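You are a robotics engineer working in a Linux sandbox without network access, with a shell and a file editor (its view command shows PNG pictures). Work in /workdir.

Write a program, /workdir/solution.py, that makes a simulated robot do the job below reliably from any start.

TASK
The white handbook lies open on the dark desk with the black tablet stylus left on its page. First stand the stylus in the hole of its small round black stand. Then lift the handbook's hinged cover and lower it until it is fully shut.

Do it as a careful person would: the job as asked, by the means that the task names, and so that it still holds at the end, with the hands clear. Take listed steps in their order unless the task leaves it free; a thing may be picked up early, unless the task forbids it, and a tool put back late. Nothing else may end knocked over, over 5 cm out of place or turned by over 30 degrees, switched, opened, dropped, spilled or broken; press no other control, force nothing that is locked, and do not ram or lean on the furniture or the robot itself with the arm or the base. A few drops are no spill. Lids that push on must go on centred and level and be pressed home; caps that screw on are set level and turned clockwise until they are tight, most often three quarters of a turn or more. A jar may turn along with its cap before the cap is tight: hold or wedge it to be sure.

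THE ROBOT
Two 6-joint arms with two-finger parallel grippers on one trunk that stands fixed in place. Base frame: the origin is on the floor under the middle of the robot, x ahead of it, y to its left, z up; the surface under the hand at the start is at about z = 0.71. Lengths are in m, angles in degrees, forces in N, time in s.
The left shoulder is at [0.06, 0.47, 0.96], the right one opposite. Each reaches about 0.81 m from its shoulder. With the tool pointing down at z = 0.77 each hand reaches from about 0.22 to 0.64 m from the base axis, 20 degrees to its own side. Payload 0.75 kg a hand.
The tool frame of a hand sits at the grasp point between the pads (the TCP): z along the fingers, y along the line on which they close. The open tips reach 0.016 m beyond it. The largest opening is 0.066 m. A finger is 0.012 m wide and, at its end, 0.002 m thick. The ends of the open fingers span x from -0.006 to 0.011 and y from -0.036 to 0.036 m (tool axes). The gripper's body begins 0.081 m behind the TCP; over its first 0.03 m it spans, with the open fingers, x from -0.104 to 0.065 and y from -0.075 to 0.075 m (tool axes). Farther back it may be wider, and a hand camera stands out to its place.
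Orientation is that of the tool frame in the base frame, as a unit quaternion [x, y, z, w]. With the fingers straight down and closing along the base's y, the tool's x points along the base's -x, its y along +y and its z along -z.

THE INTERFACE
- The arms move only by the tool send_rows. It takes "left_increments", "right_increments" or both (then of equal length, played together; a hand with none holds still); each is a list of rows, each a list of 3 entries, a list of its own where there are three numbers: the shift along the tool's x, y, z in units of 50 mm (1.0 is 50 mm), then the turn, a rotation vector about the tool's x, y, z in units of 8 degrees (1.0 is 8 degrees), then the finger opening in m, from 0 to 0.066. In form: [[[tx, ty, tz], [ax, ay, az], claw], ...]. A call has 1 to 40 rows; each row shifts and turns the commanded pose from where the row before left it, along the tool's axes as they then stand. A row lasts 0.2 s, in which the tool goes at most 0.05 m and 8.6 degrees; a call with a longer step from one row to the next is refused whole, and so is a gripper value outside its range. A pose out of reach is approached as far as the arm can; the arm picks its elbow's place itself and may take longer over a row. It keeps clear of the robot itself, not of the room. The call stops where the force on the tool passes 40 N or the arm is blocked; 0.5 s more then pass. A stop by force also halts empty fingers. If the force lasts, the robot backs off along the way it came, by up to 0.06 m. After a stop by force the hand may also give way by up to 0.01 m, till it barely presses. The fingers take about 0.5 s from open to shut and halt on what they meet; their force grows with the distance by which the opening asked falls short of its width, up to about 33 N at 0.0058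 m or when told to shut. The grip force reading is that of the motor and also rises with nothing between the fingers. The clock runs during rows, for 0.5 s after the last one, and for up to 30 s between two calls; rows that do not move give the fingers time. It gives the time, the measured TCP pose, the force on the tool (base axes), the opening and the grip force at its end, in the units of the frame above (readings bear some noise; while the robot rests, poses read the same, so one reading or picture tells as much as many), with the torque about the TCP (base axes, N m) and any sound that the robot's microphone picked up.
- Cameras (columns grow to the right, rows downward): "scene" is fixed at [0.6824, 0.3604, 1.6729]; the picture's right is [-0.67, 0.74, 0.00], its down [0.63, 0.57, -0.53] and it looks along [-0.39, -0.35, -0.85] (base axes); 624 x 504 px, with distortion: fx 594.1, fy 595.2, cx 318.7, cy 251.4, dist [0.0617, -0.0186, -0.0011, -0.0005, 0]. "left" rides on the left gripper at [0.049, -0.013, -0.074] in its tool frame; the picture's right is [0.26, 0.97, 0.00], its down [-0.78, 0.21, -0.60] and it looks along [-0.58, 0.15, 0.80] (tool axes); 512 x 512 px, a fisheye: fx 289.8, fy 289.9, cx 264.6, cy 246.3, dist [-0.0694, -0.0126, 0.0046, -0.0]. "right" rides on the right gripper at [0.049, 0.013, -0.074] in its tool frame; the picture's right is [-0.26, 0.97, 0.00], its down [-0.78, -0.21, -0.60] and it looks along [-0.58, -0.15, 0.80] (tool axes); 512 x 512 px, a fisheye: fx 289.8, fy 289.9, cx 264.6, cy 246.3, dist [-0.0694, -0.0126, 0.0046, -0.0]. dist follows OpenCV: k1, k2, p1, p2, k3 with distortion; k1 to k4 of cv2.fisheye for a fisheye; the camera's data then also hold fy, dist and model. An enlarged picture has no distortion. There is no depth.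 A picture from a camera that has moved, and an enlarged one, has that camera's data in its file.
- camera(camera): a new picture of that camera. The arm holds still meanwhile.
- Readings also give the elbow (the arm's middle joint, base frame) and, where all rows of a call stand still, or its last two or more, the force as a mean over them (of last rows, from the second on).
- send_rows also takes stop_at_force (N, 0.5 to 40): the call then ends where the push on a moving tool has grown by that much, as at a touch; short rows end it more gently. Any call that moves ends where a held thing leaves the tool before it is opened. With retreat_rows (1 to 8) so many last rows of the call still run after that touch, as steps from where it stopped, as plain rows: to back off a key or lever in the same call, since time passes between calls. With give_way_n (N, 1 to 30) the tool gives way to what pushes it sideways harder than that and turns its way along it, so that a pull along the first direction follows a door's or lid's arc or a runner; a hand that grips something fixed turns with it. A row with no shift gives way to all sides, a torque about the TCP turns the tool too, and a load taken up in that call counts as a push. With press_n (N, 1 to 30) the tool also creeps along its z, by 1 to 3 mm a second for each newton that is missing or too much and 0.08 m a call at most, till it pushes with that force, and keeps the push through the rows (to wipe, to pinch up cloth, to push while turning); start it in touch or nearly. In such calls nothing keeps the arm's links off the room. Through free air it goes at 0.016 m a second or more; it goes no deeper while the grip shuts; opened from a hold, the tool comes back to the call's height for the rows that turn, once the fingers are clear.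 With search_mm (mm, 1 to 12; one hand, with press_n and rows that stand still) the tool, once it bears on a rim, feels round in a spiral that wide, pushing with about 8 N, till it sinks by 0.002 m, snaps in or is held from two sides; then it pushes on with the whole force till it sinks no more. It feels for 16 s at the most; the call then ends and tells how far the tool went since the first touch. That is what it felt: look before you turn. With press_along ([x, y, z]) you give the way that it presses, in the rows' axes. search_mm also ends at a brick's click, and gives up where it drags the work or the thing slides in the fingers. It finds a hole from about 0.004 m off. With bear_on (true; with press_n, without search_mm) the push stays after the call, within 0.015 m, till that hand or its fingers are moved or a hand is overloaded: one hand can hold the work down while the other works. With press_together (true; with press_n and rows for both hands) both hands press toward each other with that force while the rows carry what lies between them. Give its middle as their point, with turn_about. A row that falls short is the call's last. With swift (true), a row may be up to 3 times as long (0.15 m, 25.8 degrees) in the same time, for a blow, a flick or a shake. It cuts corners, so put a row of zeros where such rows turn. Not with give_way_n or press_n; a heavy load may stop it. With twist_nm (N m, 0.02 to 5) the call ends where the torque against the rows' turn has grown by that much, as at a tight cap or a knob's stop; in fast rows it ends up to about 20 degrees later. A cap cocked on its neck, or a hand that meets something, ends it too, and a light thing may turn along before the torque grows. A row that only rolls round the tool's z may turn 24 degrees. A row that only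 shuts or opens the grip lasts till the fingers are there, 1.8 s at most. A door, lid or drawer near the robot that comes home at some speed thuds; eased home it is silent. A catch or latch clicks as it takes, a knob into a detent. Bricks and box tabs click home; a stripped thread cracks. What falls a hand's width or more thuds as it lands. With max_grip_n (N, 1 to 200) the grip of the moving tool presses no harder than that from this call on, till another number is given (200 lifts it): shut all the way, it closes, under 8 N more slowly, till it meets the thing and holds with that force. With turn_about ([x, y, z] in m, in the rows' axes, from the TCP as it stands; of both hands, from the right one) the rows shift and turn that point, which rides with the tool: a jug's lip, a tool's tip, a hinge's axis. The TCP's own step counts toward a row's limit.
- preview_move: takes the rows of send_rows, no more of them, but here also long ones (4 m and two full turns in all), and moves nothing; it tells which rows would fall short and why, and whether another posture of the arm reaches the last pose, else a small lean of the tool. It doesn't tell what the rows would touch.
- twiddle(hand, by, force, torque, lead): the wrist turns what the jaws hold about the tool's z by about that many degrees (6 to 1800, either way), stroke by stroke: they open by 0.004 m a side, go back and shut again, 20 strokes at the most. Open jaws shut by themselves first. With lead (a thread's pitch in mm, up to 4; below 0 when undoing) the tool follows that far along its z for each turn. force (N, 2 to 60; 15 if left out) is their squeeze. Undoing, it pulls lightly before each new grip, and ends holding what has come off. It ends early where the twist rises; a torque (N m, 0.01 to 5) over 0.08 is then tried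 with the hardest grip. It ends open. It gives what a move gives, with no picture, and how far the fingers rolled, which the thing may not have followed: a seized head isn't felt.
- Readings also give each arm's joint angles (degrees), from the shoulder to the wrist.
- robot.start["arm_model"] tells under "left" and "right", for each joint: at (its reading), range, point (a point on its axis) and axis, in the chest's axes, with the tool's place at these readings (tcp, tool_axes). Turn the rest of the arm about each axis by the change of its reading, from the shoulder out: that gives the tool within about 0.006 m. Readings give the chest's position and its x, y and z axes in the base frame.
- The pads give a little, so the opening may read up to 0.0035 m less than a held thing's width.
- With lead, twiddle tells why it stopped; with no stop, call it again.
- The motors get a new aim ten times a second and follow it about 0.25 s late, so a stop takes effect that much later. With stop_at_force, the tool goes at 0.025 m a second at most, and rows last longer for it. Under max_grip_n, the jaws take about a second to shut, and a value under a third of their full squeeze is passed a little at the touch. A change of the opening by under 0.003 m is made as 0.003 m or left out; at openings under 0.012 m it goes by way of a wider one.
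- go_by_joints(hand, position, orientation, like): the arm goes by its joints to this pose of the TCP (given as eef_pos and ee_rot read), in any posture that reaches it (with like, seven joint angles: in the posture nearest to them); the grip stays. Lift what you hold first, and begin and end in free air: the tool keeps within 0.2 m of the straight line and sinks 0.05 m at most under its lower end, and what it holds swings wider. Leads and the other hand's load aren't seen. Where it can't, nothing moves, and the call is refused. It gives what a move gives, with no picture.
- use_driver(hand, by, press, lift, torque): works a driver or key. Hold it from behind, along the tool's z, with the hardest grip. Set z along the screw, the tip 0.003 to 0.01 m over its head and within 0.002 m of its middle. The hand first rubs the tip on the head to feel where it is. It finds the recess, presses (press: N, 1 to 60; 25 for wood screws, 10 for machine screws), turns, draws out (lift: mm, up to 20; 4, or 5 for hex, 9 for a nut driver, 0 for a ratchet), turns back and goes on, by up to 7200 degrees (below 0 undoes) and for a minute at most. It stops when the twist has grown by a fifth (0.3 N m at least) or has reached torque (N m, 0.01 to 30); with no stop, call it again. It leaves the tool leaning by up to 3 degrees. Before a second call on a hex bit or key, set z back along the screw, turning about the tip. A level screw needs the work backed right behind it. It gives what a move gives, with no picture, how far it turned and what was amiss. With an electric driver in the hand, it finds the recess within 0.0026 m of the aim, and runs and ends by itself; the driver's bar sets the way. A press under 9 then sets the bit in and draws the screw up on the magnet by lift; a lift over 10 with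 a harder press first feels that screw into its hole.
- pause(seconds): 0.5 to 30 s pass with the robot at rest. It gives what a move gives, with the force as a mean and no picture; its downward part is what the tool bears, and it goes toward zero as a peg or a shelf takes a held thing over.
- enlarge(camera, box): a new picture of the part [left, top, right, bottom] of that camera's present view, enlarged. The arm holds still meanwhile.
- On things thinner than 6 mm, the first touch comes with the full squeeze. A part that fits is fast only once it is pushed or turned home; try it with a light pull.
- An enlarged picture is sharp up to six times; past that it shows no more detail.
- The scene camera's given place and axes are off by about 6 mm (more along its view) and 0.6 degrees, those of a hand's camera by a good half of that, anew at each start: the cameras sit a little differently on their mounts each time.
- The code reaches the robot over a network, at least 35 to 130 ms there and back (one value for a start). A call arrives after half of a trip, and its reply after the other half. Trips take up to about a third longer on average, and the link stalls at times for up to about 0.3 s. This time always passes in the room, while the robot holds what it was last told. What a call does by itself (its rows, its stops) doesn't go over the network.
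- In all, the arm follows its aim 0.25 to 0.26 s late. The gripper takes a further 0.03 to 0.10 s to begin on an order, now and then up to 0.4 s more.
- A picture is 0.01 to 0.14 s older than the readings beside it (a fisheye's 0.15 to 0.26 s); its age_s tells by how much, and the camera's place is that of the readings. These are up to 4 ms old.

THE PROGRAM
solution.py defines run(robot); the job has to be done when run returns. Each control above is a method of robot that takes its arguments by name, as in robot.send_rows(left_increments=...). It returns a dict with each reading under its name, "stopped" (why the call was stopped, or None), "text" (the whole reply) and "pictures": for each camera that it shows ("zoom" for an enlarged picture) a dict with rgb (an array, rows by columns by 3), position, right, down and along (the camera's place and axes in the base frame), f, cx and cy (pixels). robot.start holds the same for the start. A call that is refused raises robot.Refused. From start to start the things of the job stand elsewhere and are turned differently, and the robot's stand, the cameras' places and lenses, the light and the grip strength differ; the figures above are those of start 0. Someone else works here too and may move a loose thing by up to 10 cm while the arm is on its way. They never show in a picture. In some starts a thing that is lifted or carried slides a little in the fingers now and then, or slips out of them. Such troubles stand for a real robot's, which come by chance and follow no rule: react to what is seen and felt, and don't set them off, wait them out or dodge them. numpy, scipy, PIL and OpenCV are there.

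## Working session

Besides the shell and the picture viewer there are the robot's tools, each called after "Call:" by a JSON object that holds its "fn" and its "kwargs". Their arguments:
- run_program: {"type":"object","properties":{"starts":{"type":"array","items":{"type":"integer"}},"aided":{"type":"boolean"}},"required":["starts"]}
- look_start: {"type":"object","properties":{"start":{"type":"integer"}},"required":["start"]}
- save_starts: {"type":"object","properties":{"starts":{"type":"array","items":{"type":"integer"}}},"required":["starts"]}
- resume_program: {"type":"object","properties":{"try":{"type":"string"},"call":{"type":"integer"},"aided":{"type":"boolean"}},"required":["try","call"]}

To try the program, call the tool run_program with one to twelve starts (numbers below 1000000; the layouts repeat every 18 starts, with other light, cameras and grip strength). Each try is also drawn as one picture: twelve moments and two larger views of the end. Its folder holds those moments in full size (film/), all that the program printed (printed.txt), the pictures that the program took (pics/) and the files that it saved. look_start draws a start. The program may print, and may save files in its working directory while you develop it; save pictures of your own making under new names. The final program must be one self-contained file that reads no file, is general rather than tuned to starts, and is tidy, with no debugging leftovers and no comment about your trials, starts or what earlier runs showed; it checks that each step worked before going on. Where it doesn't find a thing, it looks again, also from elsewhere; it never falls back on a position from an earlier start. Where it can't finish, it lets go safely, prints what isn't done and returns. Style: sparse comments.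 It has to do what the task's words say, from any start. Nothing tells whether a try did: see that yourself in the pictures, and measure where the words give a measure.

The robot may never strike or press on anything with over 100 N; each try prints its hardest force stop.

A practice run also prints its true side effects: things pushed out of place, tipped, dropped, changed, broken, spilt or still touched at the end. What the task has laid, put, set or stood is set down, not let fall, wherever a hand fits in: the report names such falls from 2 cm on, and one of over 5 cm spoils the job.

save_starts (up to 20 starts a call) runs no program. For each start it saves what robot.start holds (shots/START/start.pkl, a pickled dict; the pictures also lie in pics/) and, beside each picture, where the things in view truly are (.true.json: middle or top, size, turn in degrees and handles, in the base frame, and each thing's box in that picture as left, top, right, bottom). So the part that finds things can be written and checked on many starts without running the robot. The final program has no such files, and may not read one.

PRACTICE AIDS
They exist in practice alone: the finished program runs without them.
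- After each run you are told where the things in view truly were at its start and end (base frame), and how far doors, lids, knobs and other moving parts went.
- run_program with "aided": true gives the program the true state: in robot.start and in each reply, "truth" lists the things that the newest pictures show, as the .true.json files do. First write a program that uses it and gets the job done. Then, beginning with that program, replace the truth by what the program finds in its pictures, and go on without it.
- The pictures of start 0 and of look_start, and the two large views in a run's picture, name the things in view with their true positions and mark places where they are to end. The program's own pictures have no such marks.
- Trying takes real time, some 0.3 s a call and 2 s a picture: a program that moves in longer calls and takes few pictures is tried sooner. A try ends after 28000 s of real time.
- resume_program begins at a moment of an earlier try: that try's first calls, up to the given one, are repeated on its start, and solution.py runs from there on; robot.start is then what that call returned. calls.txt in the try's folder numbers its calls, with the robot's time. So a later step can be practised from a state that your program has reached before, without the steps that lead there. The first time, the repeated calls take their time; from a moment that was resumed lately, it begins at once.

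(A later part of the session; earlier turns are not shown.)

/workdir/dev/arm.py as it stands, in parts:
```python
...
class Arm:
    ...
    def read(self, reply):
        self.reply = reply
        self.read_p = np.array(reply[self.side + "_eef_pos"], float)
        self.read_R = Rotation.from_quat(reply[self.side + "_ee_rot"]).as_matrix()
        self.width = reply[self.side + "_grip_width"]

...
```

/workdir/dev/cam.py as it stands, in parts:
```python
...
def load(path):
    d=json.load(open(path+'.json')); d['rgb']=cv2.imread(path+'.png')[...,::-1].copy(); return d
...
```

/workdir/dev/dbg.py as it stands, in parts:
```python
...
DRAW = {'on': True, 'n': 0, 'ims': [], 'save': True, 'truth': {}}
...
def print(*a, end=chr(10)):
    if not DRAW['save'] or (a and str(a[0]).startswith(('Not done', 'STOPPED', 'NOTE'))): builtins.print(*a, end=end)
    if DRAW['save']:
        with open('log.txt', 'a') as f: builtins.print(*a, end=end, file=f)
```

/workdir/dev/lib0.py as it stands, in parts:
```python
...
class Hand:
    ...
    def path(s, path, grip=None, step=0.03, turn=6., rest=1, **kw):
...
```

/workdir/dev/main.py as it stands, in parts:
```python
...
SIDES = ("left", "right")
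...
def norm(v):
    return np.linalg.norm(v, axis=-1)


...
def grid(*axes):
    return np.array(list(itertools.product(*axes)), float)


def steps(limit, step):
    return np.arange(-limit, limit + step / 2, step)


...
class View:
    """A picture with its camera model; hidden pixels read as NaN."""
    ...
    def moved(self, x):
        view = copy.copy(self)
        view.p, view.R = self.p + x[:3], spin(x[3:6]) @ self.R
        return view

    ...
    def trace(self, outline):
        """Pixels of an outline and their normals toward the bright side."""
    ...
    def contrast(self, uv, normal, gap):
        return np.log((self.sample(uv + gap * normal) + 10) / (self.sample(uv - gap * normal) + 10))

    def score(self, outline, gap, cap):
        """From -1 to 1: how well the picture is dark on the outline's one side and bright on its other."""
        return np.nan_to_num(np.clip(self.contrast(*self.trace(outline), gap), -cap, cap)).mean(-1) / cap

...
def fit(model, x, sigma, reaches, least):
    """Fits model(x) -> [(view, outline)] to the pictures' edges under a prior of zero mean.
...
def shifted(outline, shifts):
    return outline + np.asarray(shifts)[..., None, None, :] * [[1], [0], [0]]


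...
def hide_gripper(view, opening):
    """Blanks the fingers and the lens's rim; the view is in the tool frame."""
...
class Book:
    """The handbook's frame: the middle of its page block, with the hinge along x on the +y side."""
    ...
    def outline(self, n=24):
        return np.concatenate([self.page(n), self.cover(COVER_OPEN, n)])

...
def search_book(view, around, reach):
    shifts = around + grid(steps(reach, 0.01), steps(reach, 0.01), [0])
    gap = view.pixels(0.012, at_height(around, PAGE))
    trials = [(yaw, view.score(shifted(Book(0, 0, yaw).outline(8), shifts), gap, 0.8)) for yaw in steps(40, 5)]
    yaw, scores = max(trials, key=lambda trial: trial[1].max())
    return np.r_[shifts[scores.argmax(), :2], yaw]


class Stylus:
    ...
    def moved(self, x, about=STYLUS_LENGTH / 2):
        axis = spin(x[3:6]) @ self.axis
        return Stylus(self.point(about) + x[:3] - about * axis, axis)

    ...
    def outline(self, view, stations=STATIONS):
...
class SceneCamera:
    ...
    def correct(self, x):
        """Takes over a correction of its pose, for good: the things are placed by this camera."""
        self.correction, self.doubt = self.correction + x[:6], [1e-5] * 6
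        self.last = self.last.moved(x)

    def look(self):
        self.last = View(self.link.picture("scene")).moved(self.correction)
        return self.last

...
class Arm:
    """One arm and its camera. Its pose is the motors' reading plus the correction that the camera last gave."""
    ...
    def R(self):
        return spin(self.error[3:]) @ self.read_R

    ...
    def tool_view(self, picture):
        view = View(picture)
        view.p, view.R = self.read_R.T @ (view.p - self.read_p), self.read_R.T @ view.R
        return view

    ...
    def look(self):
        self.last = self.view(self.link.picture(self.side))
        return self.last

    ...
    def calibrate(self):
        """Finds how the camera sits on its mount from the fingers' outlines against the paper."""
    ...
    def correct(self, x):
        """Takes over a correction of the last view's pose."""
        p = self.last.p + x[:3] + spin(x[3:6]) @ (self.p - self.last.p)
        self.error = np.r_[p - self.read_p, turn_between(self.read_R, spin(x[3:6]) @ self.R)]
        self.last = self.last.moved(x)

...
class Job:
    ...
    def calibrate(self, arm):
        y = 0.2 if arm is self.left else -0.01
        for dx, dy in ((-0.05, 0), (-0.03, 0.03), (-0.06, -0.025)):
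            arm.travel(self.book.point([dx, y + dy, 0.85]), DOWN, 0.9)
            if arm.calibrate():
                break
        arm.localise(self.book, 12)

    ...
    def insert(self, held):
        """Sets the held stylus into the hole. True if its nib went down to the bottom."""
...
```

View /tmp/m207.jpg

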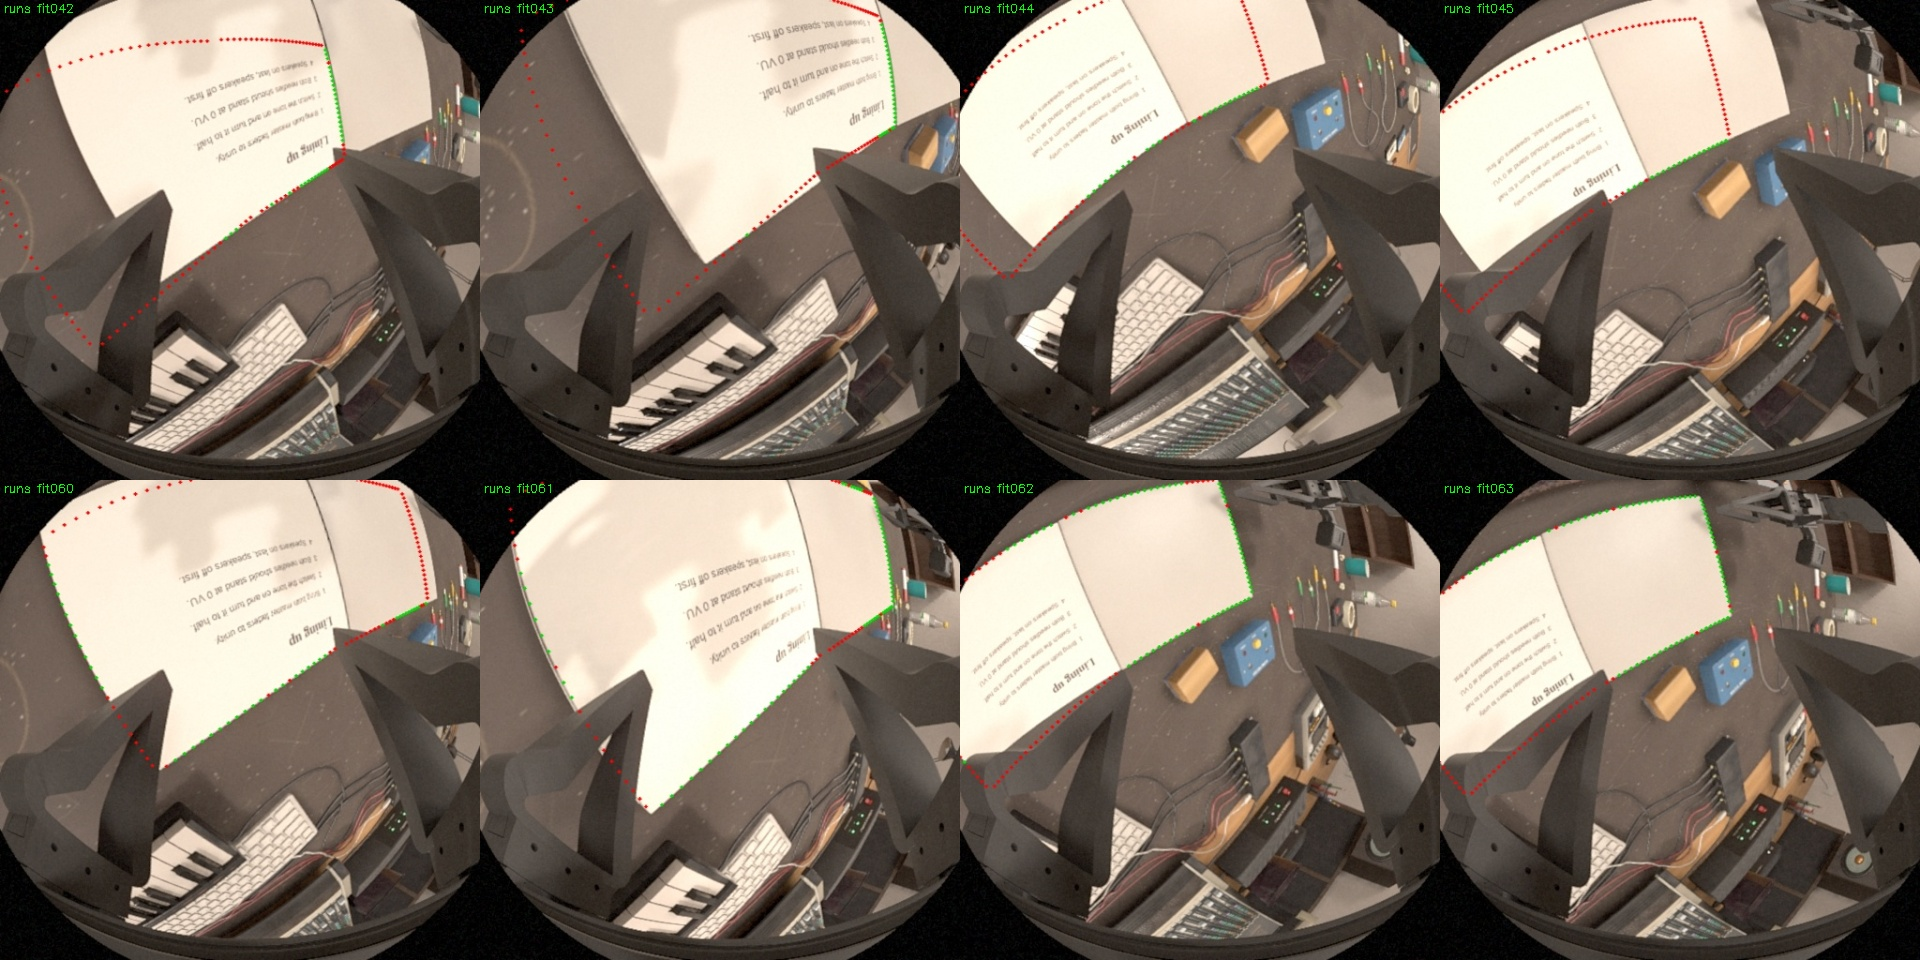

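```bash
cd /workdir; ls runs | tr '\n' ' '; echo; ls runs/030_start207/pics | head -60; cat runs/030_start207/pics/$(ls runs/030_start207/pics | grep right.json | head -3 | tail -1); echo; head -40 runs/030_start207/calls.txt | cut -c1-200; cat runs/030_start207/printed.txt | head -30; ls dev
```

```text
002_start3 003_start2 004_start2 005_start2 006_start12 007_start0 007_start12 007_start5 008_start2 009_start2 010_start2 011_start2 012_start2 013_start2 014_start2 015_start15 015_start16 015_start7 015_start8 016_start15 016_start16 016_start7 017_start1 017_start10 017_start13 017_start17 017_start4 017_start9 018_start1 019_start1 020_start1 020_start11 020_start14 020_start22 020_start31 020_start6 021_start18 021_start21 021_start23 021_start25 021_start28 021_start30 022_start40 022_start45 022_start46 022_start49 022_start53 022_start54 022_start56 022_start57 022_start59 022_start62 022_start66 022_start73 023_start18 023_start21 023_start23 023_start25 023_start28 023_start30 024_start19 024_start20 024_start25 024_start27 025_start100 025_start101 025_start102 025_start103 025_start104 025_start105 025_start106 025_start107 025_start108 026_start109 026_start110 026_start111 026_start112 026_start113 026_start114 026_start115 026_start116 026_start117 026_start118 026_start119 026_start120 027_start115 028_start115 028_start121 028_start122 028_start123 028_start124 028_start125 029_start110 030_start200 030_start201 030_start202 030_start203 030_start204 030_start205 030_start206 030_start207 030_start208 030_start209 030_start210 030_start211 031_start206 031_start207 
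000_left.json
000_left.png
000_right.json
000_right.png
000_scene.json
000_scene.png
001_scene.json
001_scene.png
004_left.json
004_left.png
005_left.json
005_left.png
012_right.json
012_right.png
013_right.json
013_right.png
017_scene.json
017_scene.png
018_scene.json
018_scene.png
019_zoom.json
019_zoom.png
020_scene.json
020_scene.png
021_zoom.json
021_zoom.png
025_right.json
025_right.png
027_right.json
027_right.png
029_right.json
029_right.png
036_right.json
036_right.png
043_right.json
043_right.png
046_scene.json
046_scene.png
047_zoom.json
047_zoom.png
050_left.json
050_left.png
051_zoom.json
051_zoom.png
053_left.json
053_left.png
054_zoom.json
054_zoom.png
057_left.json
057_left.png
058_zoom.json
058_zoom.png
060_left.json
060_left.png
061_zoom.json
061_zoom.png
065_scene.json
065_scene.png
066_zoom.json
066_zoom.png
{"position": [0.2523, 0.0013, 0.9266], "right": [0.2551, 0.9669, 0.0103], "down": [0.7712, -0.2099, 0.6009], "along": [0.5831, -0.1454, -0.7992], "f": 289.8, "cx": 264.6, "cy": 246.3, "fy": 289.9, "dist": [-0.0694, -0.0126, 0.0046, -0.0], "model": "fisheye", "age_s": 0.203}
1 0.1 s camera
2 3.0 s send_rows
3 4.4 s send_rows
4 4.4 s camera
5 4.5 s camera
6 7.6 s send_rows
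7 9.2 s send_rows
8 11.4 s send_rows
9 12.8 s send_rows
10 12.8 s camera
11 12.9 s camera
12 15.8 s send_rows
13 18.6 s send_rows
14 18.7 s camera
15 19.1 s camera
16 19.8 s enlarge
17 19.9 s camera
18 20.4 s enlarge
19 23.6 s send_rows
20 25.4 s send_rows
21 25.5 s camera
22 26.9 s send_rows
23 27.0 s camera
24 28.5 s send_rows
25 28.6 s camera
26 29.7 s send_rows
27 30.6 s send_rows
28 31.6 s send_rows
29 32.6 s send_rows
30 33.6 s send_rows
31 33.6 s camera
32 35.4 s send_rows
33 37.3 s send_rows
34 39.4 s send_rows
35 45.5 s send_rows
36 45.6 s camera
37 47.3 s send_rows
38 48.3 s send_rows
39 48.4 s camera
40 48.5 s enlarge
Not done: the handbook is not shut (the cover is not shut).
arm.py
build.sh
cam.py
core.py
dbg.py
e1.py
e2.py
e3.py
e4.py
e5.py
e6.py
e7.py
e_final.py
ed.py
final_030.py
kin.py
lib0.py
list.py
m.png
m2.png
m_left_0.png
m_left_1.png
m_left_2.png
m_right_0.png
m_right_1.png
m_right_2.png
m_scene_0.png
m_scene_1.png
m_scene_2.png
main.py
main_022.py
main_024.py
main_026.py
main_v1.py
mont.py
off.py
r_cover.py
r_drop.py
r_look.py
r_low.py
r_oor.py
r_pat.py
shapes.py
t1.py
t10.py
t11.py
t12.py
t13.py
t14.py
t15.py
t16.py
t17.py
t18.py
t19.py
t2.py
t20.py
t21.py
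t22.py
t23.py
t24.py
t25.py
t26.py
t27.py
t28.py
t29.py
t3.py
t30.py
t31.py
t4.py
t5.py
t6.py
t7.py
t8.py
t9.py
v115.png
```

```bash
cd /workdir; cat runs/0[2-3]*/log.txt | grep -a localise | python3 -c "
import sys,re,numpy as np
rows=[]
for l in sys.stdin:
    b=re.findall(r'\[([^\]]*)\]',l[l.index('localise'):])
    if len(b)<5: continue
    v=[np.array(x.split(),float) for x in b[:5]]
    rows.append((l.split('localise')[1].split()[0],np.linalg.norm(v[0]),np.linalg.norm(v[1]),v[2].sum(),np.linalg.norm(v[3]),np.linalg.norm(v[4]),'BAD' in l))
a=np.array([r[1:] for r in rows],float)
print(len(a),'bad',a[:,-1].sum())
for i,n in enumerate(['dx mm','drot','seen','err mm','err deg']):
    print(n,np.percentile(a[:,i],[0,1,5,50,95,99,100]).round(1))
"; grep -a -l BAD runs/*/log.txt
```

```text
1265 bad 50.0
dx mm [ 0.   0.   0.4  2.5 12.2 19.9 28.7]
drot [ 0.   0.   0.1  1.1  6.1  9.7 11.8]
seen [  0.    1.6  30.   78.  114.  127.  133. ]
err mm [ 1.1  2.5  4.2 11.4 26.  39.5 53.3]
err deg [ 0.5  0.7  1.3  3.5  8.9 11.5 20.5]
runs/016_start7/log.txt
runs/017_start9/log.txt
runs/021_start21/log.txt
runs/021_start25/log.txt
runs/022_start59/log.txt
runs/023_start18/log.txt
runs/023_start21/log.txt
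runs/023_start23/log.txt
runs/023_start25/log.txt
runs/023_start28/log.txt
runs/023_start30/log.txt
runs/024_start19/log.txt
runs/024_start20/log.txt
runs/024_start25/log.txt
runs/024_start27/log.txt
runs/026_start113/log.txt
runs/031_start207/log.txt
```

```bash
cd /workdir; grep -a BAD runs/02*/log.txt | cut -c1-200; echo; grep -a localise runs/02[2-9]*/log.txt | python3 -c "
import sys,re,numpy as np
for l in sys.stdin:
    b=re.findall(r'\[([^\]]*)\]',l[l.index('localise'):])
    if len(b)<5 or 'BAD' in l: continue
    v=[np.array(x.split(),float) for x in b[:5]]
    if np.linalg.norm(v[1])>7 or v[2].sum()<36 or np.linalg.norm(v[4])>10.5: print(l.strip()[:200])
"; cat dev/off.py
```

```text
runs/021_start21/log.txt:[78]   localise right [-0.5 -3.8 -2.7] [-1.1  1.5 -0.4] [14  0  7  0  0  0] err [-3.7  0.1  1.3] [2.1 0.3 0.2] BAD
runs/021_start25/log.txt:[38]   localise right [-0.5  0.7  0.1] [1.  0.7 0.5] [ 3 13  0  0  0  0] err [ 4.8  3.3 -0.1] [-1.3  0.6  3.3] BAD
runs/022_start59/log.txt:[23]   localise right [-14.8 -10.1 -19.1] [ 0.7 -3.2 -1.9] [13 22 20  0 23 18] err [3.2 8.  6.7] [-3.9 -2.3 10.6] BAD
runs/023_start18/log.txt:[41]   localise right [-0.  -0.2 -0. ] [-0.2  0.  -0.2] [2 0 0 0 0 0] err [-16.6  37.4   1.7] [-6.7 -8.9  2.6] BAD
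runs/023_start18/log.txt:[42]   localise right [-0. -0. -0.] [-0.  0. -0.] [1 0 0 0 0 0] err [-16.6  37.4   1.7] [-6.7 -8.9  2.6] BAD
runs/023_start18/log.txt:[44]   localise right [0. 0. 0.] [0. 0. 0.] [0 0 0 0 0 0] err [-16.6  37.4   1.7] [-6.7 -8.9  2.6] BAD
runs/023_start18/log.txt:[46]   localise right [0. 0. 0.] [0. 0. 0.] [0 0 0 0 0 0] err [-16.6  37.4   1.7] [-6.7 -8.9  2.6] BAD
runs/023_start21/log.txt:[38]   localise right [-0.   2.8  0.3] [-0.   0.1  0.1] [9 0 5 0 0 0] err [-6.7 -6.  -3.6] [ 1.   1.4 -0.4] BAD
runs/023_start21/log.txt:[40]   localise right [ 0.3 -1.6  0.6] [ 0.6 -2.1 -0.1] [6 0 2 0 0 0] err [-6.7 -6.  -3.6] [ 1.   1.4 -0.4] BAD
runs/023_start23/log.txt:[49]   localise right [-17.2  -9.9 -19.9] [ 1.4 -3.3 -1.1] [10 21 21  0 23 16] err [-6.8  9.6  6.2] [-4.7 -2.2  9.8] BAD
runs/023_start25/log.txt:[56]   localise right [0.5 0.4 0.2] [-0.1 -0.1  0.1] [ 3  0  0  0 14  3] err [-0.   5.3 -2.2] [-0.4 -1.3  3.8] BAD
runs/023_start25/log.txt:[62]   localise right [-4.9  5.5  3.9] [ 1.4 -1.8 -2.3] [10  5  7  0  0  0] err [-0.   5.3 -2.2] [-0.4 -1.3  3.8] BAD
runs/023_start25/log.txt:[63]   localise right [ 2.2 -1.  -2.2] [0.6 0.4 0.6] [9 1 2 0 0 0] err [-0.   5.3 -2.2] [-0.4 -1.3  3.8] BAD
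runs/023_start25/log.txt:[65]   localise right [-0. -0. -0.] [-0.1 -0.1  0. ] [6 0 0 0 0 0] err [-0.   5.3 -2.2] [-0.4 -1.3  3.8] BAD
runs/023_start25/log.txt:[67]   localise right [-0.  -0.  -0.1] [-0.1 -0.1  0. ] [7 0 0 0 0 0] err [-0.   5.3 -2.2] [-0.4 -1.3  3.8] BAD
runs/023_start25/log.txt:[73]   localise right [-0.3 -0.6  0.1] [-0.8  0.6  0.4] [3 0 1 0 0 0] err [-0.   5.3 -2.2] [-0.4 -1.3  3.8] BAD
runs/023_start25/log.txt:[74]   localise right [0. 0. 0.] [0. 0. 0.] [0 0 0 0 0 0] err [-0.   5.3 -2.2] [-0.4 -1.3  3.8] BAD
runs/023_start25/log.txt:[76]   localise right [0. 0. 0.] [0. 0. 0.] [0 0 0 0 0 0] err [-0.   5.3 -2.2] [-0.4 -1.3  3.8] BAD
runs/023_start25/log.txt:[82]   localise right [-4.2  4.4  4.4] [ 1.2 -1.7 -2.3] [10  4  4  0  0  0] err [-0.   5.3 -2.2] [-0.4 -1.3  3.8] BAD
runs/023_start25/log.txt:[83]   localise right [-0.1 -0.1  0. ] [-0.1  0.   0.2] [9 0 2 0 0 0] err [-0.   5.3 -2.2] [-0.4 -1.3  3.8] BAD
runs/023_start25/log.txt:[85]   localise right [-0.  -0.1 -0.1] [-0.2  0.  -0. ] [7 0 0 0 0 0] err [-0.   5.3 -2.2] [-0.4 -1.3  3.8] BAD
runs/023_start25/log.txt:[87]   localise right [-0. -0. -0.] [-0.1 -0.1  0. ] [5 0 0 0 0 0] err [-0.   5.3 -2.2] [-0.4 -1.3  3.8] BAD
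runs/023_start25/log.txt:[93]   localise right [-0.2 -1.1 -0.1] [-1.6  0.6 -0.5] [6 0 1 0 0 0] err [-0.   5.3 -2.2] [-0.4 -1.3  3.8] BAD
runs/023_start25/log.txt:[94]   localise right [0. 0. 0.] [0. 0. 0.] [0 0 0 0 0 0] err [-0.   5.3 -2.2] [-0.4 -1.3  3.8] BAD
runs/023_start25/log.txt:[96]   localise right [0. 0. 0.] [0. 0. 0.] [0 0 0 0 0 0] err [-0.   5.3 -2.2] [-0.4 -1.3  3.8] BAD
runs/023_start25/log.txt:[105]   localise right [0.8 0.6 0.2] [-0.1 -0.   0.2] [ 7  0  0  0 12  1] err [-0.7  4.9 -2.6] [-0.3 -1.4  3.6] BAD
runs/023_start28/log.txt:[41]   localise right [ 0.6 -0.8 -0.2] [ 0.3  0.  -0. ] [18  1  4  0  0  0] err [5.7 4.9 4.6] [-0.5 -5.5  6.2] BAD
runs/023_start28/log.txt:[43]   localise right [-0.4  1.4 -0.4] [ 1.7 -0.6  0.9] [17  0  2  0  1  0] err [5.7 4.9 4.6] [-0.5 -5.5  6.2] BAD
runs/023_start30/log.txt:[43]   localise right [-0.1  1.5  0.1] [0.1 0.4 0.1] [12  0 10  0  0  0] err [3.9 6.4 5. ] [-2.8 -2.9  2.1] BAD
runs/023_start30/log.txt:[45]   localise right [-0.2  2.7  0.5] [0.1 0.8 0.3] [12  0  8  0  0  0] err [3.9 6.4 5. ] [-2.8 -2.9  2.1] BAD
runs/023_start30/log.txt:[47]   localise right [-0.  -1.4 -0.8] [-0.9  0.3 -0.4] [6 0 2 0 0 0] err [3.9 6.4 5. ] [-2.8 -2.9  2.1] BAD
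runs/024_start19/log.txt:[52]   localise right [0. 0. 0.] [0. 0. 0.] [0 0 0 0 0 0] err [ 1.1 14.7 -0.4] [-0.4 -3.2 -1.5] BAD
runs/024_start19/log.txt:[53]   localise right [0. 0. 0.] [0. 0. 0.] [0 0 0 0 0 0] err [ 1.1 14.7 -0.4] [-0.4 -3.2 -1.5] BAD
runs/024_start19/log.txt:[114]   localise right [-0.8 -0.2 -0.1] [-0.8 -0.4 -0.7] [ 3 12  0  0  0  0] err [-0.2 21.1 -0. ] [-0.1 -1.8 -1.7] BAD
runs/024_start19/log.txt:[208]   localise right [0. 0. 0.] [0. 0. 0.] [0 0 0 0 0 0] err [-1.3 17.2  0.3] [-1.  -3.5 -2.1] BAD
runs/024_start19/log.txt:[209]   localise right [0. 0. 0.] [0. 0. 0.] [0 0 0 0 0 0] err [-1.3 17.2  0.3] [-1.  -3.5 -2.1] BAD
runs/024_start19/log.txt:[269]   localise right [0. 0. 0.] [0. 0. 0.] [0 0 0 0 0 0] err [ 1.6 19.1 -3.5] [ 0.2 -3.1 -1.8] BAD
runs/024_start19/log.txt:[270]   localise right [0. 0. 0.] [0. 0. 0.] [0 0 0 0 0 0] err [ 1.6 19.1 -3.5] [ 0.2 -3.1 -1.8] BAD
runs/024_start20/log.txt:[36]   localise right [-0.1 -0.1 -0.1] [0.3 0.2 0.2] [11  0  5  0  0  0] err [ 3.1 13.5  4.4] [-0.9 -1.7  2.1] BAD
runs/024_start20/log.txt:[38]   localise right [-0.1  0.4 -0.2] [0.3 0.5 0.2] [12  0  1  0  0  0] err [ 3.1 13.5  4.4] [-0.9 -1.7  2.1] BAD
runs/024_start20/log.txt:[40]   localise right [0.  0.2 0. ] [ 0.1 -0.   0.3] [8 0 0 0 0 0] err [ 3.1 13.5  4.4] [-0.9 -1.7  2.1] BAD
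runs/024_start25/log.txt:[47]   localise right [-0.2  0.   0. ] [0.2 0.4 0.9] [ 0 21  0  0  0  0] err [5.6 2.5 0.9] [-2.5  0.2  2.3] BAD
runs/024_start27/log.txt:[44]   localise right [-2.5 -1.   1.4] [0.1 1.3 4.4] [10  5  1  0  0  0] err [-6.1 21.5 -1.9] [-3.  -6.3 -0.3] BAD
runs/024_start27/log.txt:[45]   localise right [-1.9 -0.2  0. ] [-0.4  1.8  5.6] [3 4 0 0 0 0] err [-6.1 21.5 -1.9] [-3.  -6.3 -0.3] BAD
runs/024_start27/log.txt:[47]   localise right [-0.  -0.5 -0. ] [-0.5 -0.2  6.3] [6 0 0 0 0 0] err [-6.1 21.5 -1.9] [-3.  -6.3 -0.3] BAD
runs/024_start27/log.txt:[49]   localise right [-0.  -0.6 -0. ] [-0.4 -0.1  2.8] [5 0 0 0 0 0] err [-6.1 21.5 -1.9] [-3.  -6.3 -0.3] BAD
runs/024_start27/log.txt:[63]   localise right [ 3.7 -0.  -0.9] [-1.  -9.7 -3.7] [ 0 13  0  0  0  0] err [-13.8  35.7   6.2] [ 0.8 -4.6  5.3] BAD
runs/026_start113/log.txt:[17]   localise right [-17.8 -10.6 -19.9] [ 0.7 -2.1 -1.8] [14 20 23  0 19 14] err [-1.5 10.3  5.7] [-4.4 -2.8  9.5] BAD

runs/022_start45/log.txt:[20]   localise right [-2.5 -1.  -0.6] [-5.8  3.2  1.1] [ 0 20  0 11  0  0] err [-3.3  4.9  5.9] [-6.1 -0.3  6.3]
runs/022_start46/log.txt:[3]   localise left [ 5.4  0.8 -3.1] [ 3.5 -0.6 -7.6] [ 0  8  0 20 20 12] err [ 7.3 -1.4 -2.1] [ 3.5 -0.6 -7.6]
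runs/022_start46/log.txt:[5]   localise right [-4.6  1.1 -2.2] [ 0.6 -3.9  6.5] [11 16 16  8  0  0] err [1.6 8.2 1.5] [ 0.6 -3.9  6.5]
runs/022_start49/log.txt:[3]   localise left [ 0.1 -1.6  2.9] [-7.8  1.6 -0.1] [ 9 18  0 20  3  0] err [ -2.  -12.4   0.3] [-7.8  1.6 -0.1]
runs/022_start49/log.txt:[17]   localise left [0.1 3.8 5. ] [ 7.9 -0.1 -1. ] [21 21 21  2  5  0] err [-2.7  1.9 -2.2] [ 0.1  1.6 -1. ]
runs/022_start59/log.txt:[6]   localise right [ 2.7 -8.4 -2.9] [-2.8 -3.3  8.5] [14 21 17  3  0  0] err [ 8.6 -4.5  0.6] [-2.8 -3.3  8.5]
runs/022_start59/log.txt:[11]   localise right [-5.9  2.5  2.6] [-1.2 -1.   2.1] [21  5 14  0 13  0] err [3.7 0.4 4.8] [-4.  -4.2 10.6]
runs/022_start59/log.txt:[19]   localise right [ 1.7  0.3 -1. ] [-1.2 -0.6 -0.8] [20  3 13  0 10  0] err [5.1 4.1 7. ] [-4.5 -2.9 10. ]
runs/022_start59/log.txt:[42]   localise right [-16.6  -7.8 -11.7] [ 1.4 -3.4 -0.5] [ 9 19 23 22 14 22] err [-9.6  1.1 -0.8] [-2.8 -5.8  9.9]
runs/022_start59/log.txt:[43]   localise right [-1.  -1.2 -2.1] [0.6 0.3 0.2] [13 22 21 20  9 19] err [-11.1   0.7  -2.7] [-2.2 -5.6 10.2]
runs/022_start59/log.txt:[44]   localise right [ 4.8 -0.9 -2.9] [-0.6 -2.  -1.8] [ 1 15  6 24 24 23] err [-3.1 -2.6 -4.1] [-3.1 -7.5  8.3]
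runs/022_start59/log.txt:[45]   localise right [ 0.1 -1.  -1.9] [ 0.2 -0.2 -0. ] [ 0 12  5 22 24 21] err [-2.7 -3.4 -5.5] [-2.8 -7.7  8.3]
runs/022_start73/log.txt:[10]   localise right [-7.  -1.5  4.7] [1.2 1.2 2. ] [17  6  9  0  1  0] err [-7.8  9.7  0.6] [ 2.5 -0.8  1.3]
runs/023_start18/log.txt:[29]   localise right [-2.5  4.6 -8.1] [-4.5  3.  -0.1] [15  6  5  0  5  0] err [-7.6 27.3 -6.5] [-4.5 -1.7  7.6]
runs/023_start18/log.txt:[34]   localise right [-4.2  8.6  1.5] [ 0.2 -1.   0.4] [ 4 12 13  0  0  0] err [-20.1  48.1 -11. ] [-2.8 -3.4  7.1]
runs/023_start18/log.txt:[36]   localise right [ 2.1 -2.6  3.4] [-3.4 -5.8 -4.4] [ 3  0 20  0  7  0] err [-16.6  37.4   1.7] [-6.7 -8.9  2.6]
runs/023_start18/log.txt:[48]   localise right [-0.  -0.1 -0.1] [-0.2  0.7 -0.4] [ 0  0 18  0 10  0] err [-17.1  36.7   0.6] [-6.9 -8.1  2.3]
runs/023_start18/log.txt:[53]   localise right [-0.3 -0.5  0.9] [0.1 0.5 0.2] [ 2  0 17  0 12  0] err [-17.7  36.4   0.9] [-6.8 -7.7  2.5]
runs/023_start21/log.txt:[3]   localise left [-8.4 -2.   2. ] [-10.7  -0.5   0.9] [13 17  0 19  2  0] err [ -7.8 -16.3   1.8] [-10.7  -0.5   0.9]
runs/023_start21/log.txt:[18]   localise left [-3.7 -3.9  6.4] [ 7.9 -0.4  0.4] [20 21 16  8 17  0] err [-10.5  -9.9   0.3] [-2.8 -1.   1.2]
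runs/023_start21/log.txt:[35]   localise right [ 0.  -1.5 -0.1] [ 0.3 -0.2  0.6] [13  0 17  0  0  0] err [-6.6 -5.4 -3.6] [ 1.2  1.4 -0.2]
runs/023_start21/log.txt:[36]   localise right [-0.  -0.2 -0. ] [-0.2  0.  -0.2] [13  0 11  0  0  0] err [-6.7 -6.  -3.6] [ 1.   1.4 -0.4]
runs/023_start23/log.txt:[3]   localise left [-4.2 -1.7  3.4] [-9.9  1.9  2.9] [12 18  0 18  2  0] err [ -7.  -11.9   0.6] [-9.9  1.9  2.9]
runs/023_start23/log.txt:[5]   localise right [-6.1 -6.9 -2.1] [-2.4 -3.1  9.3] [15 22 20  6  0  0] err [-0.8 -1.9  0.9] [-2.4 -3.1  9.3]
runs/023_start23/log.txt:[10]   localise right [-7.4  4.   1.1] [-1.4 -1.5  1.2] [22  4 15  0 13  0] err [-7.2  3.   4.4] [-3.9 -4.5 10.5]
runs/023_start23/log.txt:[18]   localise left [-0.5 -3.9  6.1] [ 8.5 -0.1 -1.2] [18 20 18  9 15  0] err [-8.7 -6.2 -1.9] [-1.3  1.7  1.8]
runs/023_start23/log.txt:[35]   localise right [ 0.3 -2.   1.3] [-0.5 -0.7 -0.3] [15  0 16  0  0  0] err [-7.5  6.   8.2] [-4.3 -3.4 10.4]
runs/023_start23/log.txt:[42]   localise right [ 1.9  0.7 -1.3] [-0.  -0.2 -0.4] [18  0 23  0  2  0] err [-5.6  6.2  7.1] [-4.3 -3.6  9.9]
runs/023_start25/log.txt:[52]   localise right [0.4 0.2 0.4] [0.1 0.  0.1] [14  1  0  0 13  3] err [-0.9  4.5 -2.6] [-0.3 -1.3  3.6]
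runs/023_start25/log.txt:[54]   localise right [1.2 0.9 0.6] [-0.1  0.   0.2] [ 5  0  0  0 16  3] err [-0.   5.3 -2.2] [-0.4 -1.3  3.8]
runs/023_start25/log.txt:[102]   localise right [-1.6 -1.2 -1.1] [ 0.  -0.1 -0.3] [14  7  4  0  7  1] err [-1.2  4.2 -3.2] [-0.4 -1.3  3.5]
runs/023_start25/log.txt:[103]   localise right [0.5 0.7 0.5] [ 0.1 -0.   0.1] [10  0  0  0 12  3] err [-0.7  4.9 -2.6] [-0.3 -1.4  3.6]
runs/023_start25/log.txt:[107]   localise right [-0.3  0.1  0.4] [-0.1 -0.1  0.1] [ 7  0  0  0 15  2] err [-1.1  5.  -2.3] [-0.4 -1.4  3.7]
runs/023_start25/log.txt:[116]   localise right [-0.   0.2  0.3] [-0. -0.  0.] [ 5  0  0  0 21  4] err [-1.4  5.6 -2.9] [-0.3 -1.3  3.7]
runs/023_start28/log.txt:[3]   localise left [ 7.9  5.2 -3.9] [ 3.6 -1.2 -8.2] [ 0  9  0 23 15 14] err [10.7  2.8 -2.2] [ 3.6 -1.2 -8.2]
runs/023_start28/log.txt:[36]   localise right [ 9.7 -7.3  1. ] [-1.4 -2.  -1.4] [20  4  6  0  0  0] err [2.5 7.9 6.4] [-2.7 -5.2  6.2]
runs/023_start28/log.txt:[37]   localise right [ 1.4 -3.5  0.2] [ 1.2 -0.3  0.2] [23  3  6  0  0  0] err [4.4 5.8 5.5] [-1.4 -5.6  6.3]
runs/023_start28/log.txt:[39]   localise right [ 1.5 -2.  -0.3] [ 0.9  0.2 -0.1] [22  2  5  0  0  0] err [5.7 4.9 4.6] [-0.5 -5.5  6.2]
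runs/023_start30/log.txt:[42]   localise right [0.4 4.1 1.1] [-0.6 -1.1 -0.1] [11  0 15  0  0  0] err [3.9 6.4 5. ] [-2.8 -2.9  2.1]
runs/024_start19/log.txt:[113]   localise right [ 3.6 -0.9  2.5] [0.4 1.7 0.2] [11 13  0  0  0  0] err [-0.2 21.1 -0. ] [-0.1 -1.8 -1.7]
runs/024_start20/log.txt:[35]   localise right [ 0.2 -3.1  0.2] [-0.9 -0.7 -0.4] [15  0 10  0  0  0] err [ 3.1 13.5  4.4] [-0.9 -1.7  2.1]
runs/024_start20/log.txt:[42]   localise right [ 1.4  0.2 -0.9] [ 0.6 -0.3 -0.2] [18  0  9  0  8  0] err [ 4.8 14.   3.8] [-0.3 -2.1  1.9]
runs/024_start27/log.txt:[5]   localise right [-6.5  2.5  1.3] [ 3.4 -3.8  1.4] [ 9 14  3  6  0  0] err [-1.4  8.3  4.3] [ 3.4 -3.8  1.4]
runs/024_start27/log.txt:[39]   localise right [ 5.3  0.8 -7.9] [-4.1 -1.  -6.7] [23 22 15  3 17  0] err [-6.1 21.5 -1.9] [-3.  -6.3 -0.3]
runs/024_start27/log.txt:[51]   localise right [ 0.3 -0.5  0.8] [-0.1  1.1  2.4] [19  0  7  0  5  0] err [-6.8 23.2 -2.1] [-3.  -5.3  2.2]
runs/025_start100/log.txt:[3]   localise left [-0.1 12.5  0.9] [ 3.5  0.6 -7.9] [ 0  8  0 20 20  8] err [0.9 9.7 1.1] [ 3.5  0.6 -7.9]
runs/025_start108/log.txt:[5]   localise right [10.6  0.4 -8. ] [-3.5 -4.9  4.5] [15 23 19  2  0  0] err [18.   0.2 -2.4] [-3.5 -4.9  4.5]
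runs/026_start113/log.txt:[5]   localise right [-0.1 -4.3 -2.8] [-2.7 -3.3  8. ] [13 21 21  6  0  0] err [ 5.2 -0.5  0.6] [-2.7 -3.3  8. ]
runs/026_start113/log.txt:[10]   localise right [-7.   3.7  1.8] [-1.2 -1.2  1.3] [23  5 15  0 13  0] err [-0.9  4.5  4.3] [-4.  -4.5  9.3]
runs/026_start113/log.txt:[36]   localise right [-16.   -4.2 -10.3] [ 2.  -3.1 -1.1] [ 9 21 23 22 18 22] err [-13.9   7.   -0.2] [-2.6 -6.   8.3]
runs/026_start113/log.txt:[37]   localise right [-2.1 -1.2 -3.9] [0.2 0.6 0.5] [12 20 21 24 10 20] err [-16.9   6.5  -4.5] [-2.4 -5.5  8.7]
runs/026_start113/log.txt:[39]   localise right [ 0.9 -1.  -1.4] [ 0.3 -0.2  0.1] [ 1  9  4 20 23 23] err [-6.2  1.9 -6. ] [-3.2 -7.6  6.7]
runs/026_start117/log.txt:[17]   localise right [-2.8 -1.1 -0.7] [-6.6  3.6  1. ] [ 0 21  0  9  0  0] err [-2.9 -0.4  6.9] [-6.   0.   5.6]
runs/026_start118/log.txt:[3]   localise left [ 1.3 10.  -1.2] [ 3.6 -0.1 -8.1] [ 0 11  0 22 18 11] err [ 2.7  7.4 -0.5] [ 3.6 -0.1 -8.1]
runs/028_start122/log.txt:[3]   localise left [-5.1 -1.   0.3] [-10.2   2.6   1.2] [10 16  0 17  3  0] err [ -8.9 -14.5  -3.5] [-10.2   2.6   1.2]
runs/028_start122/log.txt:[20]   localise left [-1.4  1.2  8. ] [ 9.4 -0.9 -1.9] [19 20 24  7 18  0] err [-10.9  -2.2  -3.6] [-0.8  1.7 -0.6]
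runs/028_start124/log.txt:[17]   localise right [ 0.  -0.2  2.3] [ 8.2  2.8 -1.2] [ 0  5  5  2 23  0] err [-12.   30.9  10.7] [9.4 2.1 1.6]
runs/028_start124/log.txt:[42]   localise right [ 2.4 -3.1 -9.5] [-10.9  -3.9  -1. ] [ 0  7 23  0 19 13] err [-5.2 16.  -0.7] [-1.6 -1.6  0.7]
import sys; sys.path.insert(0,'/workdir/dev')
from cam import load
exec(open('/workdir/dev/main.py').read()+open('/workdir/dev/dbg.py').read()); DRAW['save']=False
import json
def fake_arm(side,path,mount,err,width=0.066):
    pic=load(path); v=View(pic)
    s=1 if side=='left' else -1
    v0=View(load('/workdir/start0/pics/000_'+side))
    p0={'left':[0.3219,0.1486,1.0452],'right':[0.315,-0.1612,1.0823]}[side]; q0={'left':[0.001,1,0.005,-0.003],'right':[-0.001,1,-0.003,-0.004]}[side]
    R0=Rotation.from_quat(q0).as_matrix(); tp=R0.T@(v0.p-p0); tR=R0.T@v0.R
    a=Arm.__new__(Arm); a.side=side; a.read_R=v.R@tR.T; a.read_p=v.p-a.read_R@tp; a.width=width
    a.mount=np.r_[np.array(mount)/1e3,0,0,0]; a.error=np.r_[np.array(err[:3])/1e3,np.radians(err[3:])]
    a.picture=lambda:pic
    return a
def show(ims,cols=3,path='/tmp/m.png',size=None):
    ims=[cv2.resize(i,(size or ims[0].shape[1],size or ims[0].shape[0])) for i in ims]
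    while len(ims)%cols: ims.append(0*ims[0])
    cv2.imwrite(path,np.vstack([np.hstack(ims[i:i+cols]) for i in range(0,len(ims),cols)]))
```

```bash
cd /workdir; cat dev/cam.py | head -30; cat > dev/t32.py <<'EOF'
import sys,glob,os,pickle; sys.path.insert(0,'/workdir/dev')
from cam import load
exec(open('/workdir/dev/main.py').read()+open('/workdir/dev/dbg.py').read()); DRAW['save']=False; DRAW['on']=False
S0={'left':([0.3219,0.1486,1.0452],[0.001,1,0.005,-0.003]),'right':([0.315,-0.1612,1.0823],[-0.001,1,-0.003,-0.004])}
MOUNT={}
for side,(p0,q0) in S0.items():
    v0=View(load('/workdir/start0/pics/000_'+side)); R0=Rotation.from_quat(q0).as_matrix(); MOUNT[side]=(R0.T@(v0.p-p0),R0.T@v0.R)
class FakeLink:
    def __init__(s,side,path,width=0.066):
        s.pic=load(path); v=View(s.pic); tp,tR=MOUNT[side]; s.R=v.R@tR.T; s.p=v.p-s.R@tp; s.readings={side+'_grip_width':width}
    def pose(s,side): return s.p,s.R
    def picture(s,side): return s.pic
def arm_for(side,path,mount=np.zeros(6),width=0.066):
    a=Arm(FakeLink(side,path,width),side); a.mount=mount; return a
def book_of(run):
    view=View(load(run+'/pics/001_scene')); guess=search_book(view,np.array([0.4,0,0]),0.16)
    x,(seen,)=fit(lambda x:[(view.moved(x),Book(*guess+x[6:]).outline())],np.zeros(9),[0.005]*3+[0.007]*3+[0.05,0.05,10],(10,6,4,2,2),0.2)
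    return guess+x[6:]
if __name__=='__main__':
    cases=[]
    for run in sorted(glob.glob('/workdir/runs/030_*')+glob.glob('/workdir/runs/026_*')+glob.glob('/workdir/runs/025_*')+glob.glob('/workdir/runs/028_*')):
        if not os.path.exists(run+'/pics/001_scene.png'): continue
        b=book_of(run)
        for side in SIDES:
            ps=[p[:-4] for p in sorted(glob.glob(run+'/pics/*_%s.png'%side))][1:]
            a=arm_for(side,ps[0]); a.calibrate(); mount=a.mount
            for p in ps[1:]:
                best=[]
                for w in (0.066,0.034,0.0095):
                    a=arm_for(side,p,mount,w); v=a.tool_view(a.link.pic).moved(mount); g=v.gray.copy(); hide_gripper(v,w)
                    m=np.isnan(v.gray); vv,uu=np.indices(m.shape); m&=(np.hypot(uu-v.c[0],vv-v.c[1])<0.9*v.f[0])&(vv<330)
                    best.append((np.percentile(g[m],75),w))
                cases.append(dict(run=run,side=side,path=p,mount=mount,width=min(best)[1],book=b))
        sys.stdout.write(run+' %d\n'%len(cases))
    pickle.dump(cases,open('/workdir/dev/cases.pkl','wb'))
EOF
time python3 dev/t32.py | tail -3
```

```text
import numpy as np, cv2, json, pickle, glob
from scipy.spatial.transform import Rotation as Rot
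from scipy.ndimage import map_coordinates, gaussian_filter
from scipy.optimize import least_squares
X,Y,Z=np.eye(3)
def unit(v): return v/np.linalg.norm(v,axis=-1,keepdims=True)
def load(path):
    d=json.load(open(path+'.json')); d['rgb']=cv2.imread(path+'.png')[...,::-1].copy(); return d
class View:
    def __init__(s,pic):
        s.rgb=pic['rgb']; s.gray=s.rgb.astype(np.float32).mean(2)
        s.p=np.array(pic['position'],float)
        s.R=Rot.from_matrix(np.array([pic['right'],pic['down'],pic['along']],float).T).as_matrix()
        s.f=np.array([pic['f'],pic.get('fy',pic['f'])]); s.c=np.array([pic['cx'],pic['cy']])
        s.model=pic.get('model'); s.k=np.array(pic.get('dist',[0]*5),float)
    def project(s,P):
        q=(np.asarray(P,float)-s.p)@s.R
        if s.model=='fisheye':
            r=np.hypot(q[...,0],q[...,1])+1e-12; t=np.arctan2(r,q[...,2]); t2=t*t; k=s.k
            m=q[...,:2]*(t*(1+t2*(k[0]+t2*(k[1]+t2*(k[2]+t2*k[3]))))/r)[...,None]
        else:
            m=q[...,:2]/np.maximum(q[...,2:],1e-6); k=s.k
            x,y=m[...,0],m[...,1]; r2=np.minimum(x*x+y*y,2); g=1+r2*(k[0]+r2*(k[1]+r2*k[4]))
            m=np.stack([x*g+2*k[2]*x*y+k[3]*(r2+2*x*x),y*g+k[2]*(r2+2*y*y)+2*k[3]*x*y],-1)
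        return m*s.f+s.c
    def rays(s,uv):
        m=((np.asarray(uv,float)-s.c)/s.f); sh=m.shape[:-1]; m=m.reshape(-1,1,2)
        if s.model=='fisheye':
            m=m[:,0]; rd=np.linalg.norm(m,axis=1)+1e-12; t=rd.copy(); k=s.k
            for _ in range(12): t2=t*t; t=rd/(1+t2*(k[0]+t2*(k[1]+t2*(k[2]+t2*k[3]))))
   mount left [ 7.1  0.9 -2.4] 56
   mount right [-0.7 -1.6 -1.3] 56
/workdir/runs/030_start211 1013
real	1m25.175s
user	1m17.226s
sys	0m7.231s
```

```bash
cd /workdir; cat > dev/t33.py <<'EOF'
import sys,pickle,time
exec(open('/workdir/dev/t32.py').read().split("if __name__")[0])
cases=pickle.load(open('/workdir/dev/cases.pkl','rb'))
def one(view,outline,x0,sig=0.006):
    x,(seen,)=fit(lambda x:[(view.moved(x),outline)],x0,[sig]*3+[0.08]*3,(16,12,8,5,3,2),0.2)
    return x,seen
def visible(view,outline):
    return ~np.isnan(view.contrast(*view.trace(outline),2.0))
def heavy(c):
    a=arm_for(c['side'],c['path'],c['mount'],c['width']); view=a.look(); outline=Book(*c['book']).outline()
    turns=np.radians(grid(*[steps(12,2)]*3)); M=Rotation.from_rotvec(turns).as_matrix(); res=[]
    for sh in [np.zeros(3)]+list(0.015*np.r_[np.eye(3),-np.eye(3)]):
        v=view.moved(np.r_[sh,0,0,0])
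        trials=np.einsum('nij,mki->nmkj',M,shifted(outline[::3],-v.p))
        sc=v.score(shifted(trials,v.p),8,0.7)-0.3*norm(turns)**2
        x,seen=one(view,outline,np.r_[sh,turns[sc.argmax()]],0.012)
        res.append((seen.sum(),x,seen))
    n,x,seen=max(res,key=itemgetter(0))
    vis=visible(view.moved(x),outline).sum()
    a.correct(x)
    return dict(n=n,vis=vis,x=x,err=a.error,seen=seen)
k=int(sys.argv[1]); out={}
for i,c in enumerate(cases):
    if i%2==k: out[i]=heavy(c)
pickle.dump(out,open('/workdir/dev/heavy%d.pkl'%k,'wb'))
EOF
export OMP_NUM_THREADS=1 OPENBLAS_NUM_THREADS=1; time (python3 dev/t33.py 0 & python3 dev/t33.py 1; wait)
```

```text
real	3m35.942s
user	6m24.510s
sys	0m35.614s
```

```bash
cd /workdir; cat > dev/t34.py <<'EOF'
import pickle,numpy as np
cases=pickle.load(open('/workdir/dev/cases.pkl','rb')); H={**pickle.load(open('/workdir/dev/heavy0.pkl','rb')),**pickle.load(open('/workdir/dev/heavy1.pkl','rb'))}
r=np.array([H[i]['n']/max(H[i]['vis'],1) for i in range(len(cases))]); n=np.array([H[i]['n'] for i in range(len(cases))])
print(np.histogram(r,np.arange(0,1.11,0.1))[0])
from collections import Counter
for i in np.argsort(r):
    if r[i]>0.62: break
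    c=cases[i]; print(i,c['path'][14:],c['width'],n[i],H[i]['vis'],round(r[i],2),(H[i]['err'][:3]*1e3).round(),np.degrees(H[i]['err'][3:]).round(1))
EOF
python3 dev/t34.py | head -150
```

```text
[  0   0   0   0   2   6  74  60 141 693  37]
284 026_start110/pics/222_left 0.066 50 122 0.41 [  3. -11.  -4.] [-2.  -0.4  1.1]
283 026_start110/pics/221_left 0.066 53 122 0.43 [  2. -10.  -4.] [-2.1 -0.5  1.1]
662 028_start124/pics/042_right 0.0095 47 94 0.5 [-8. 10. -8.] [-3.2 -0.2  1. ]
411 026_start115/pics/035_right 0.034 22 41 0.54 [4. 1. 6.] [-2.5  0.2  2.1]
583 028_start121/pics/227_left 0.066 45 82 0.55 [ -2. -15.  -2.] [-1.1  3.2 -1.2]
582 028_start121/pics/226_left 0.066 46 82 0.56 [ -2. -16.  -1.] [-0.9  3.1 -1.1]
999 030_start211/pics/254_left 0.066 51 85 0.6 [ 6.  0. -8.] [ 0.2  0.7 -1.1]
1000 030_start211/pics/255_left 0.066 51 85 0.6 [ 6.  0. -8.] [ 0.3  0.7 -1. ]
976 030_start210/pics/035_right 0.034 32 53 0.6 [-10.   7.  23.] [ 6.3 -7.   7.2]
534 026_start120/pics/027_right 0.034 25 41 0.61 [ 2. -7.  9.] [ 1.7 -1.1  1.6]
405 026_start115/pics/207_left 0.066 46 75 0.61 [  8. -25.  -7.] [-0.7  2.8  1.5]
172 025_start106/pics/049_right 0.0095 55 89 0.62 [-6.  1. -6.] [-3.4  0.3  0.9]
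455 026_start117/pics/207_left 0.066 52 84 0.62 [11. -3. -6.] [ 0.9  2.1 -0.1]
486 026_start118/pics/037_right 0.034 13 21 0.62 [ 8. 13.  4.] [6.2 0.4 3.3]
```

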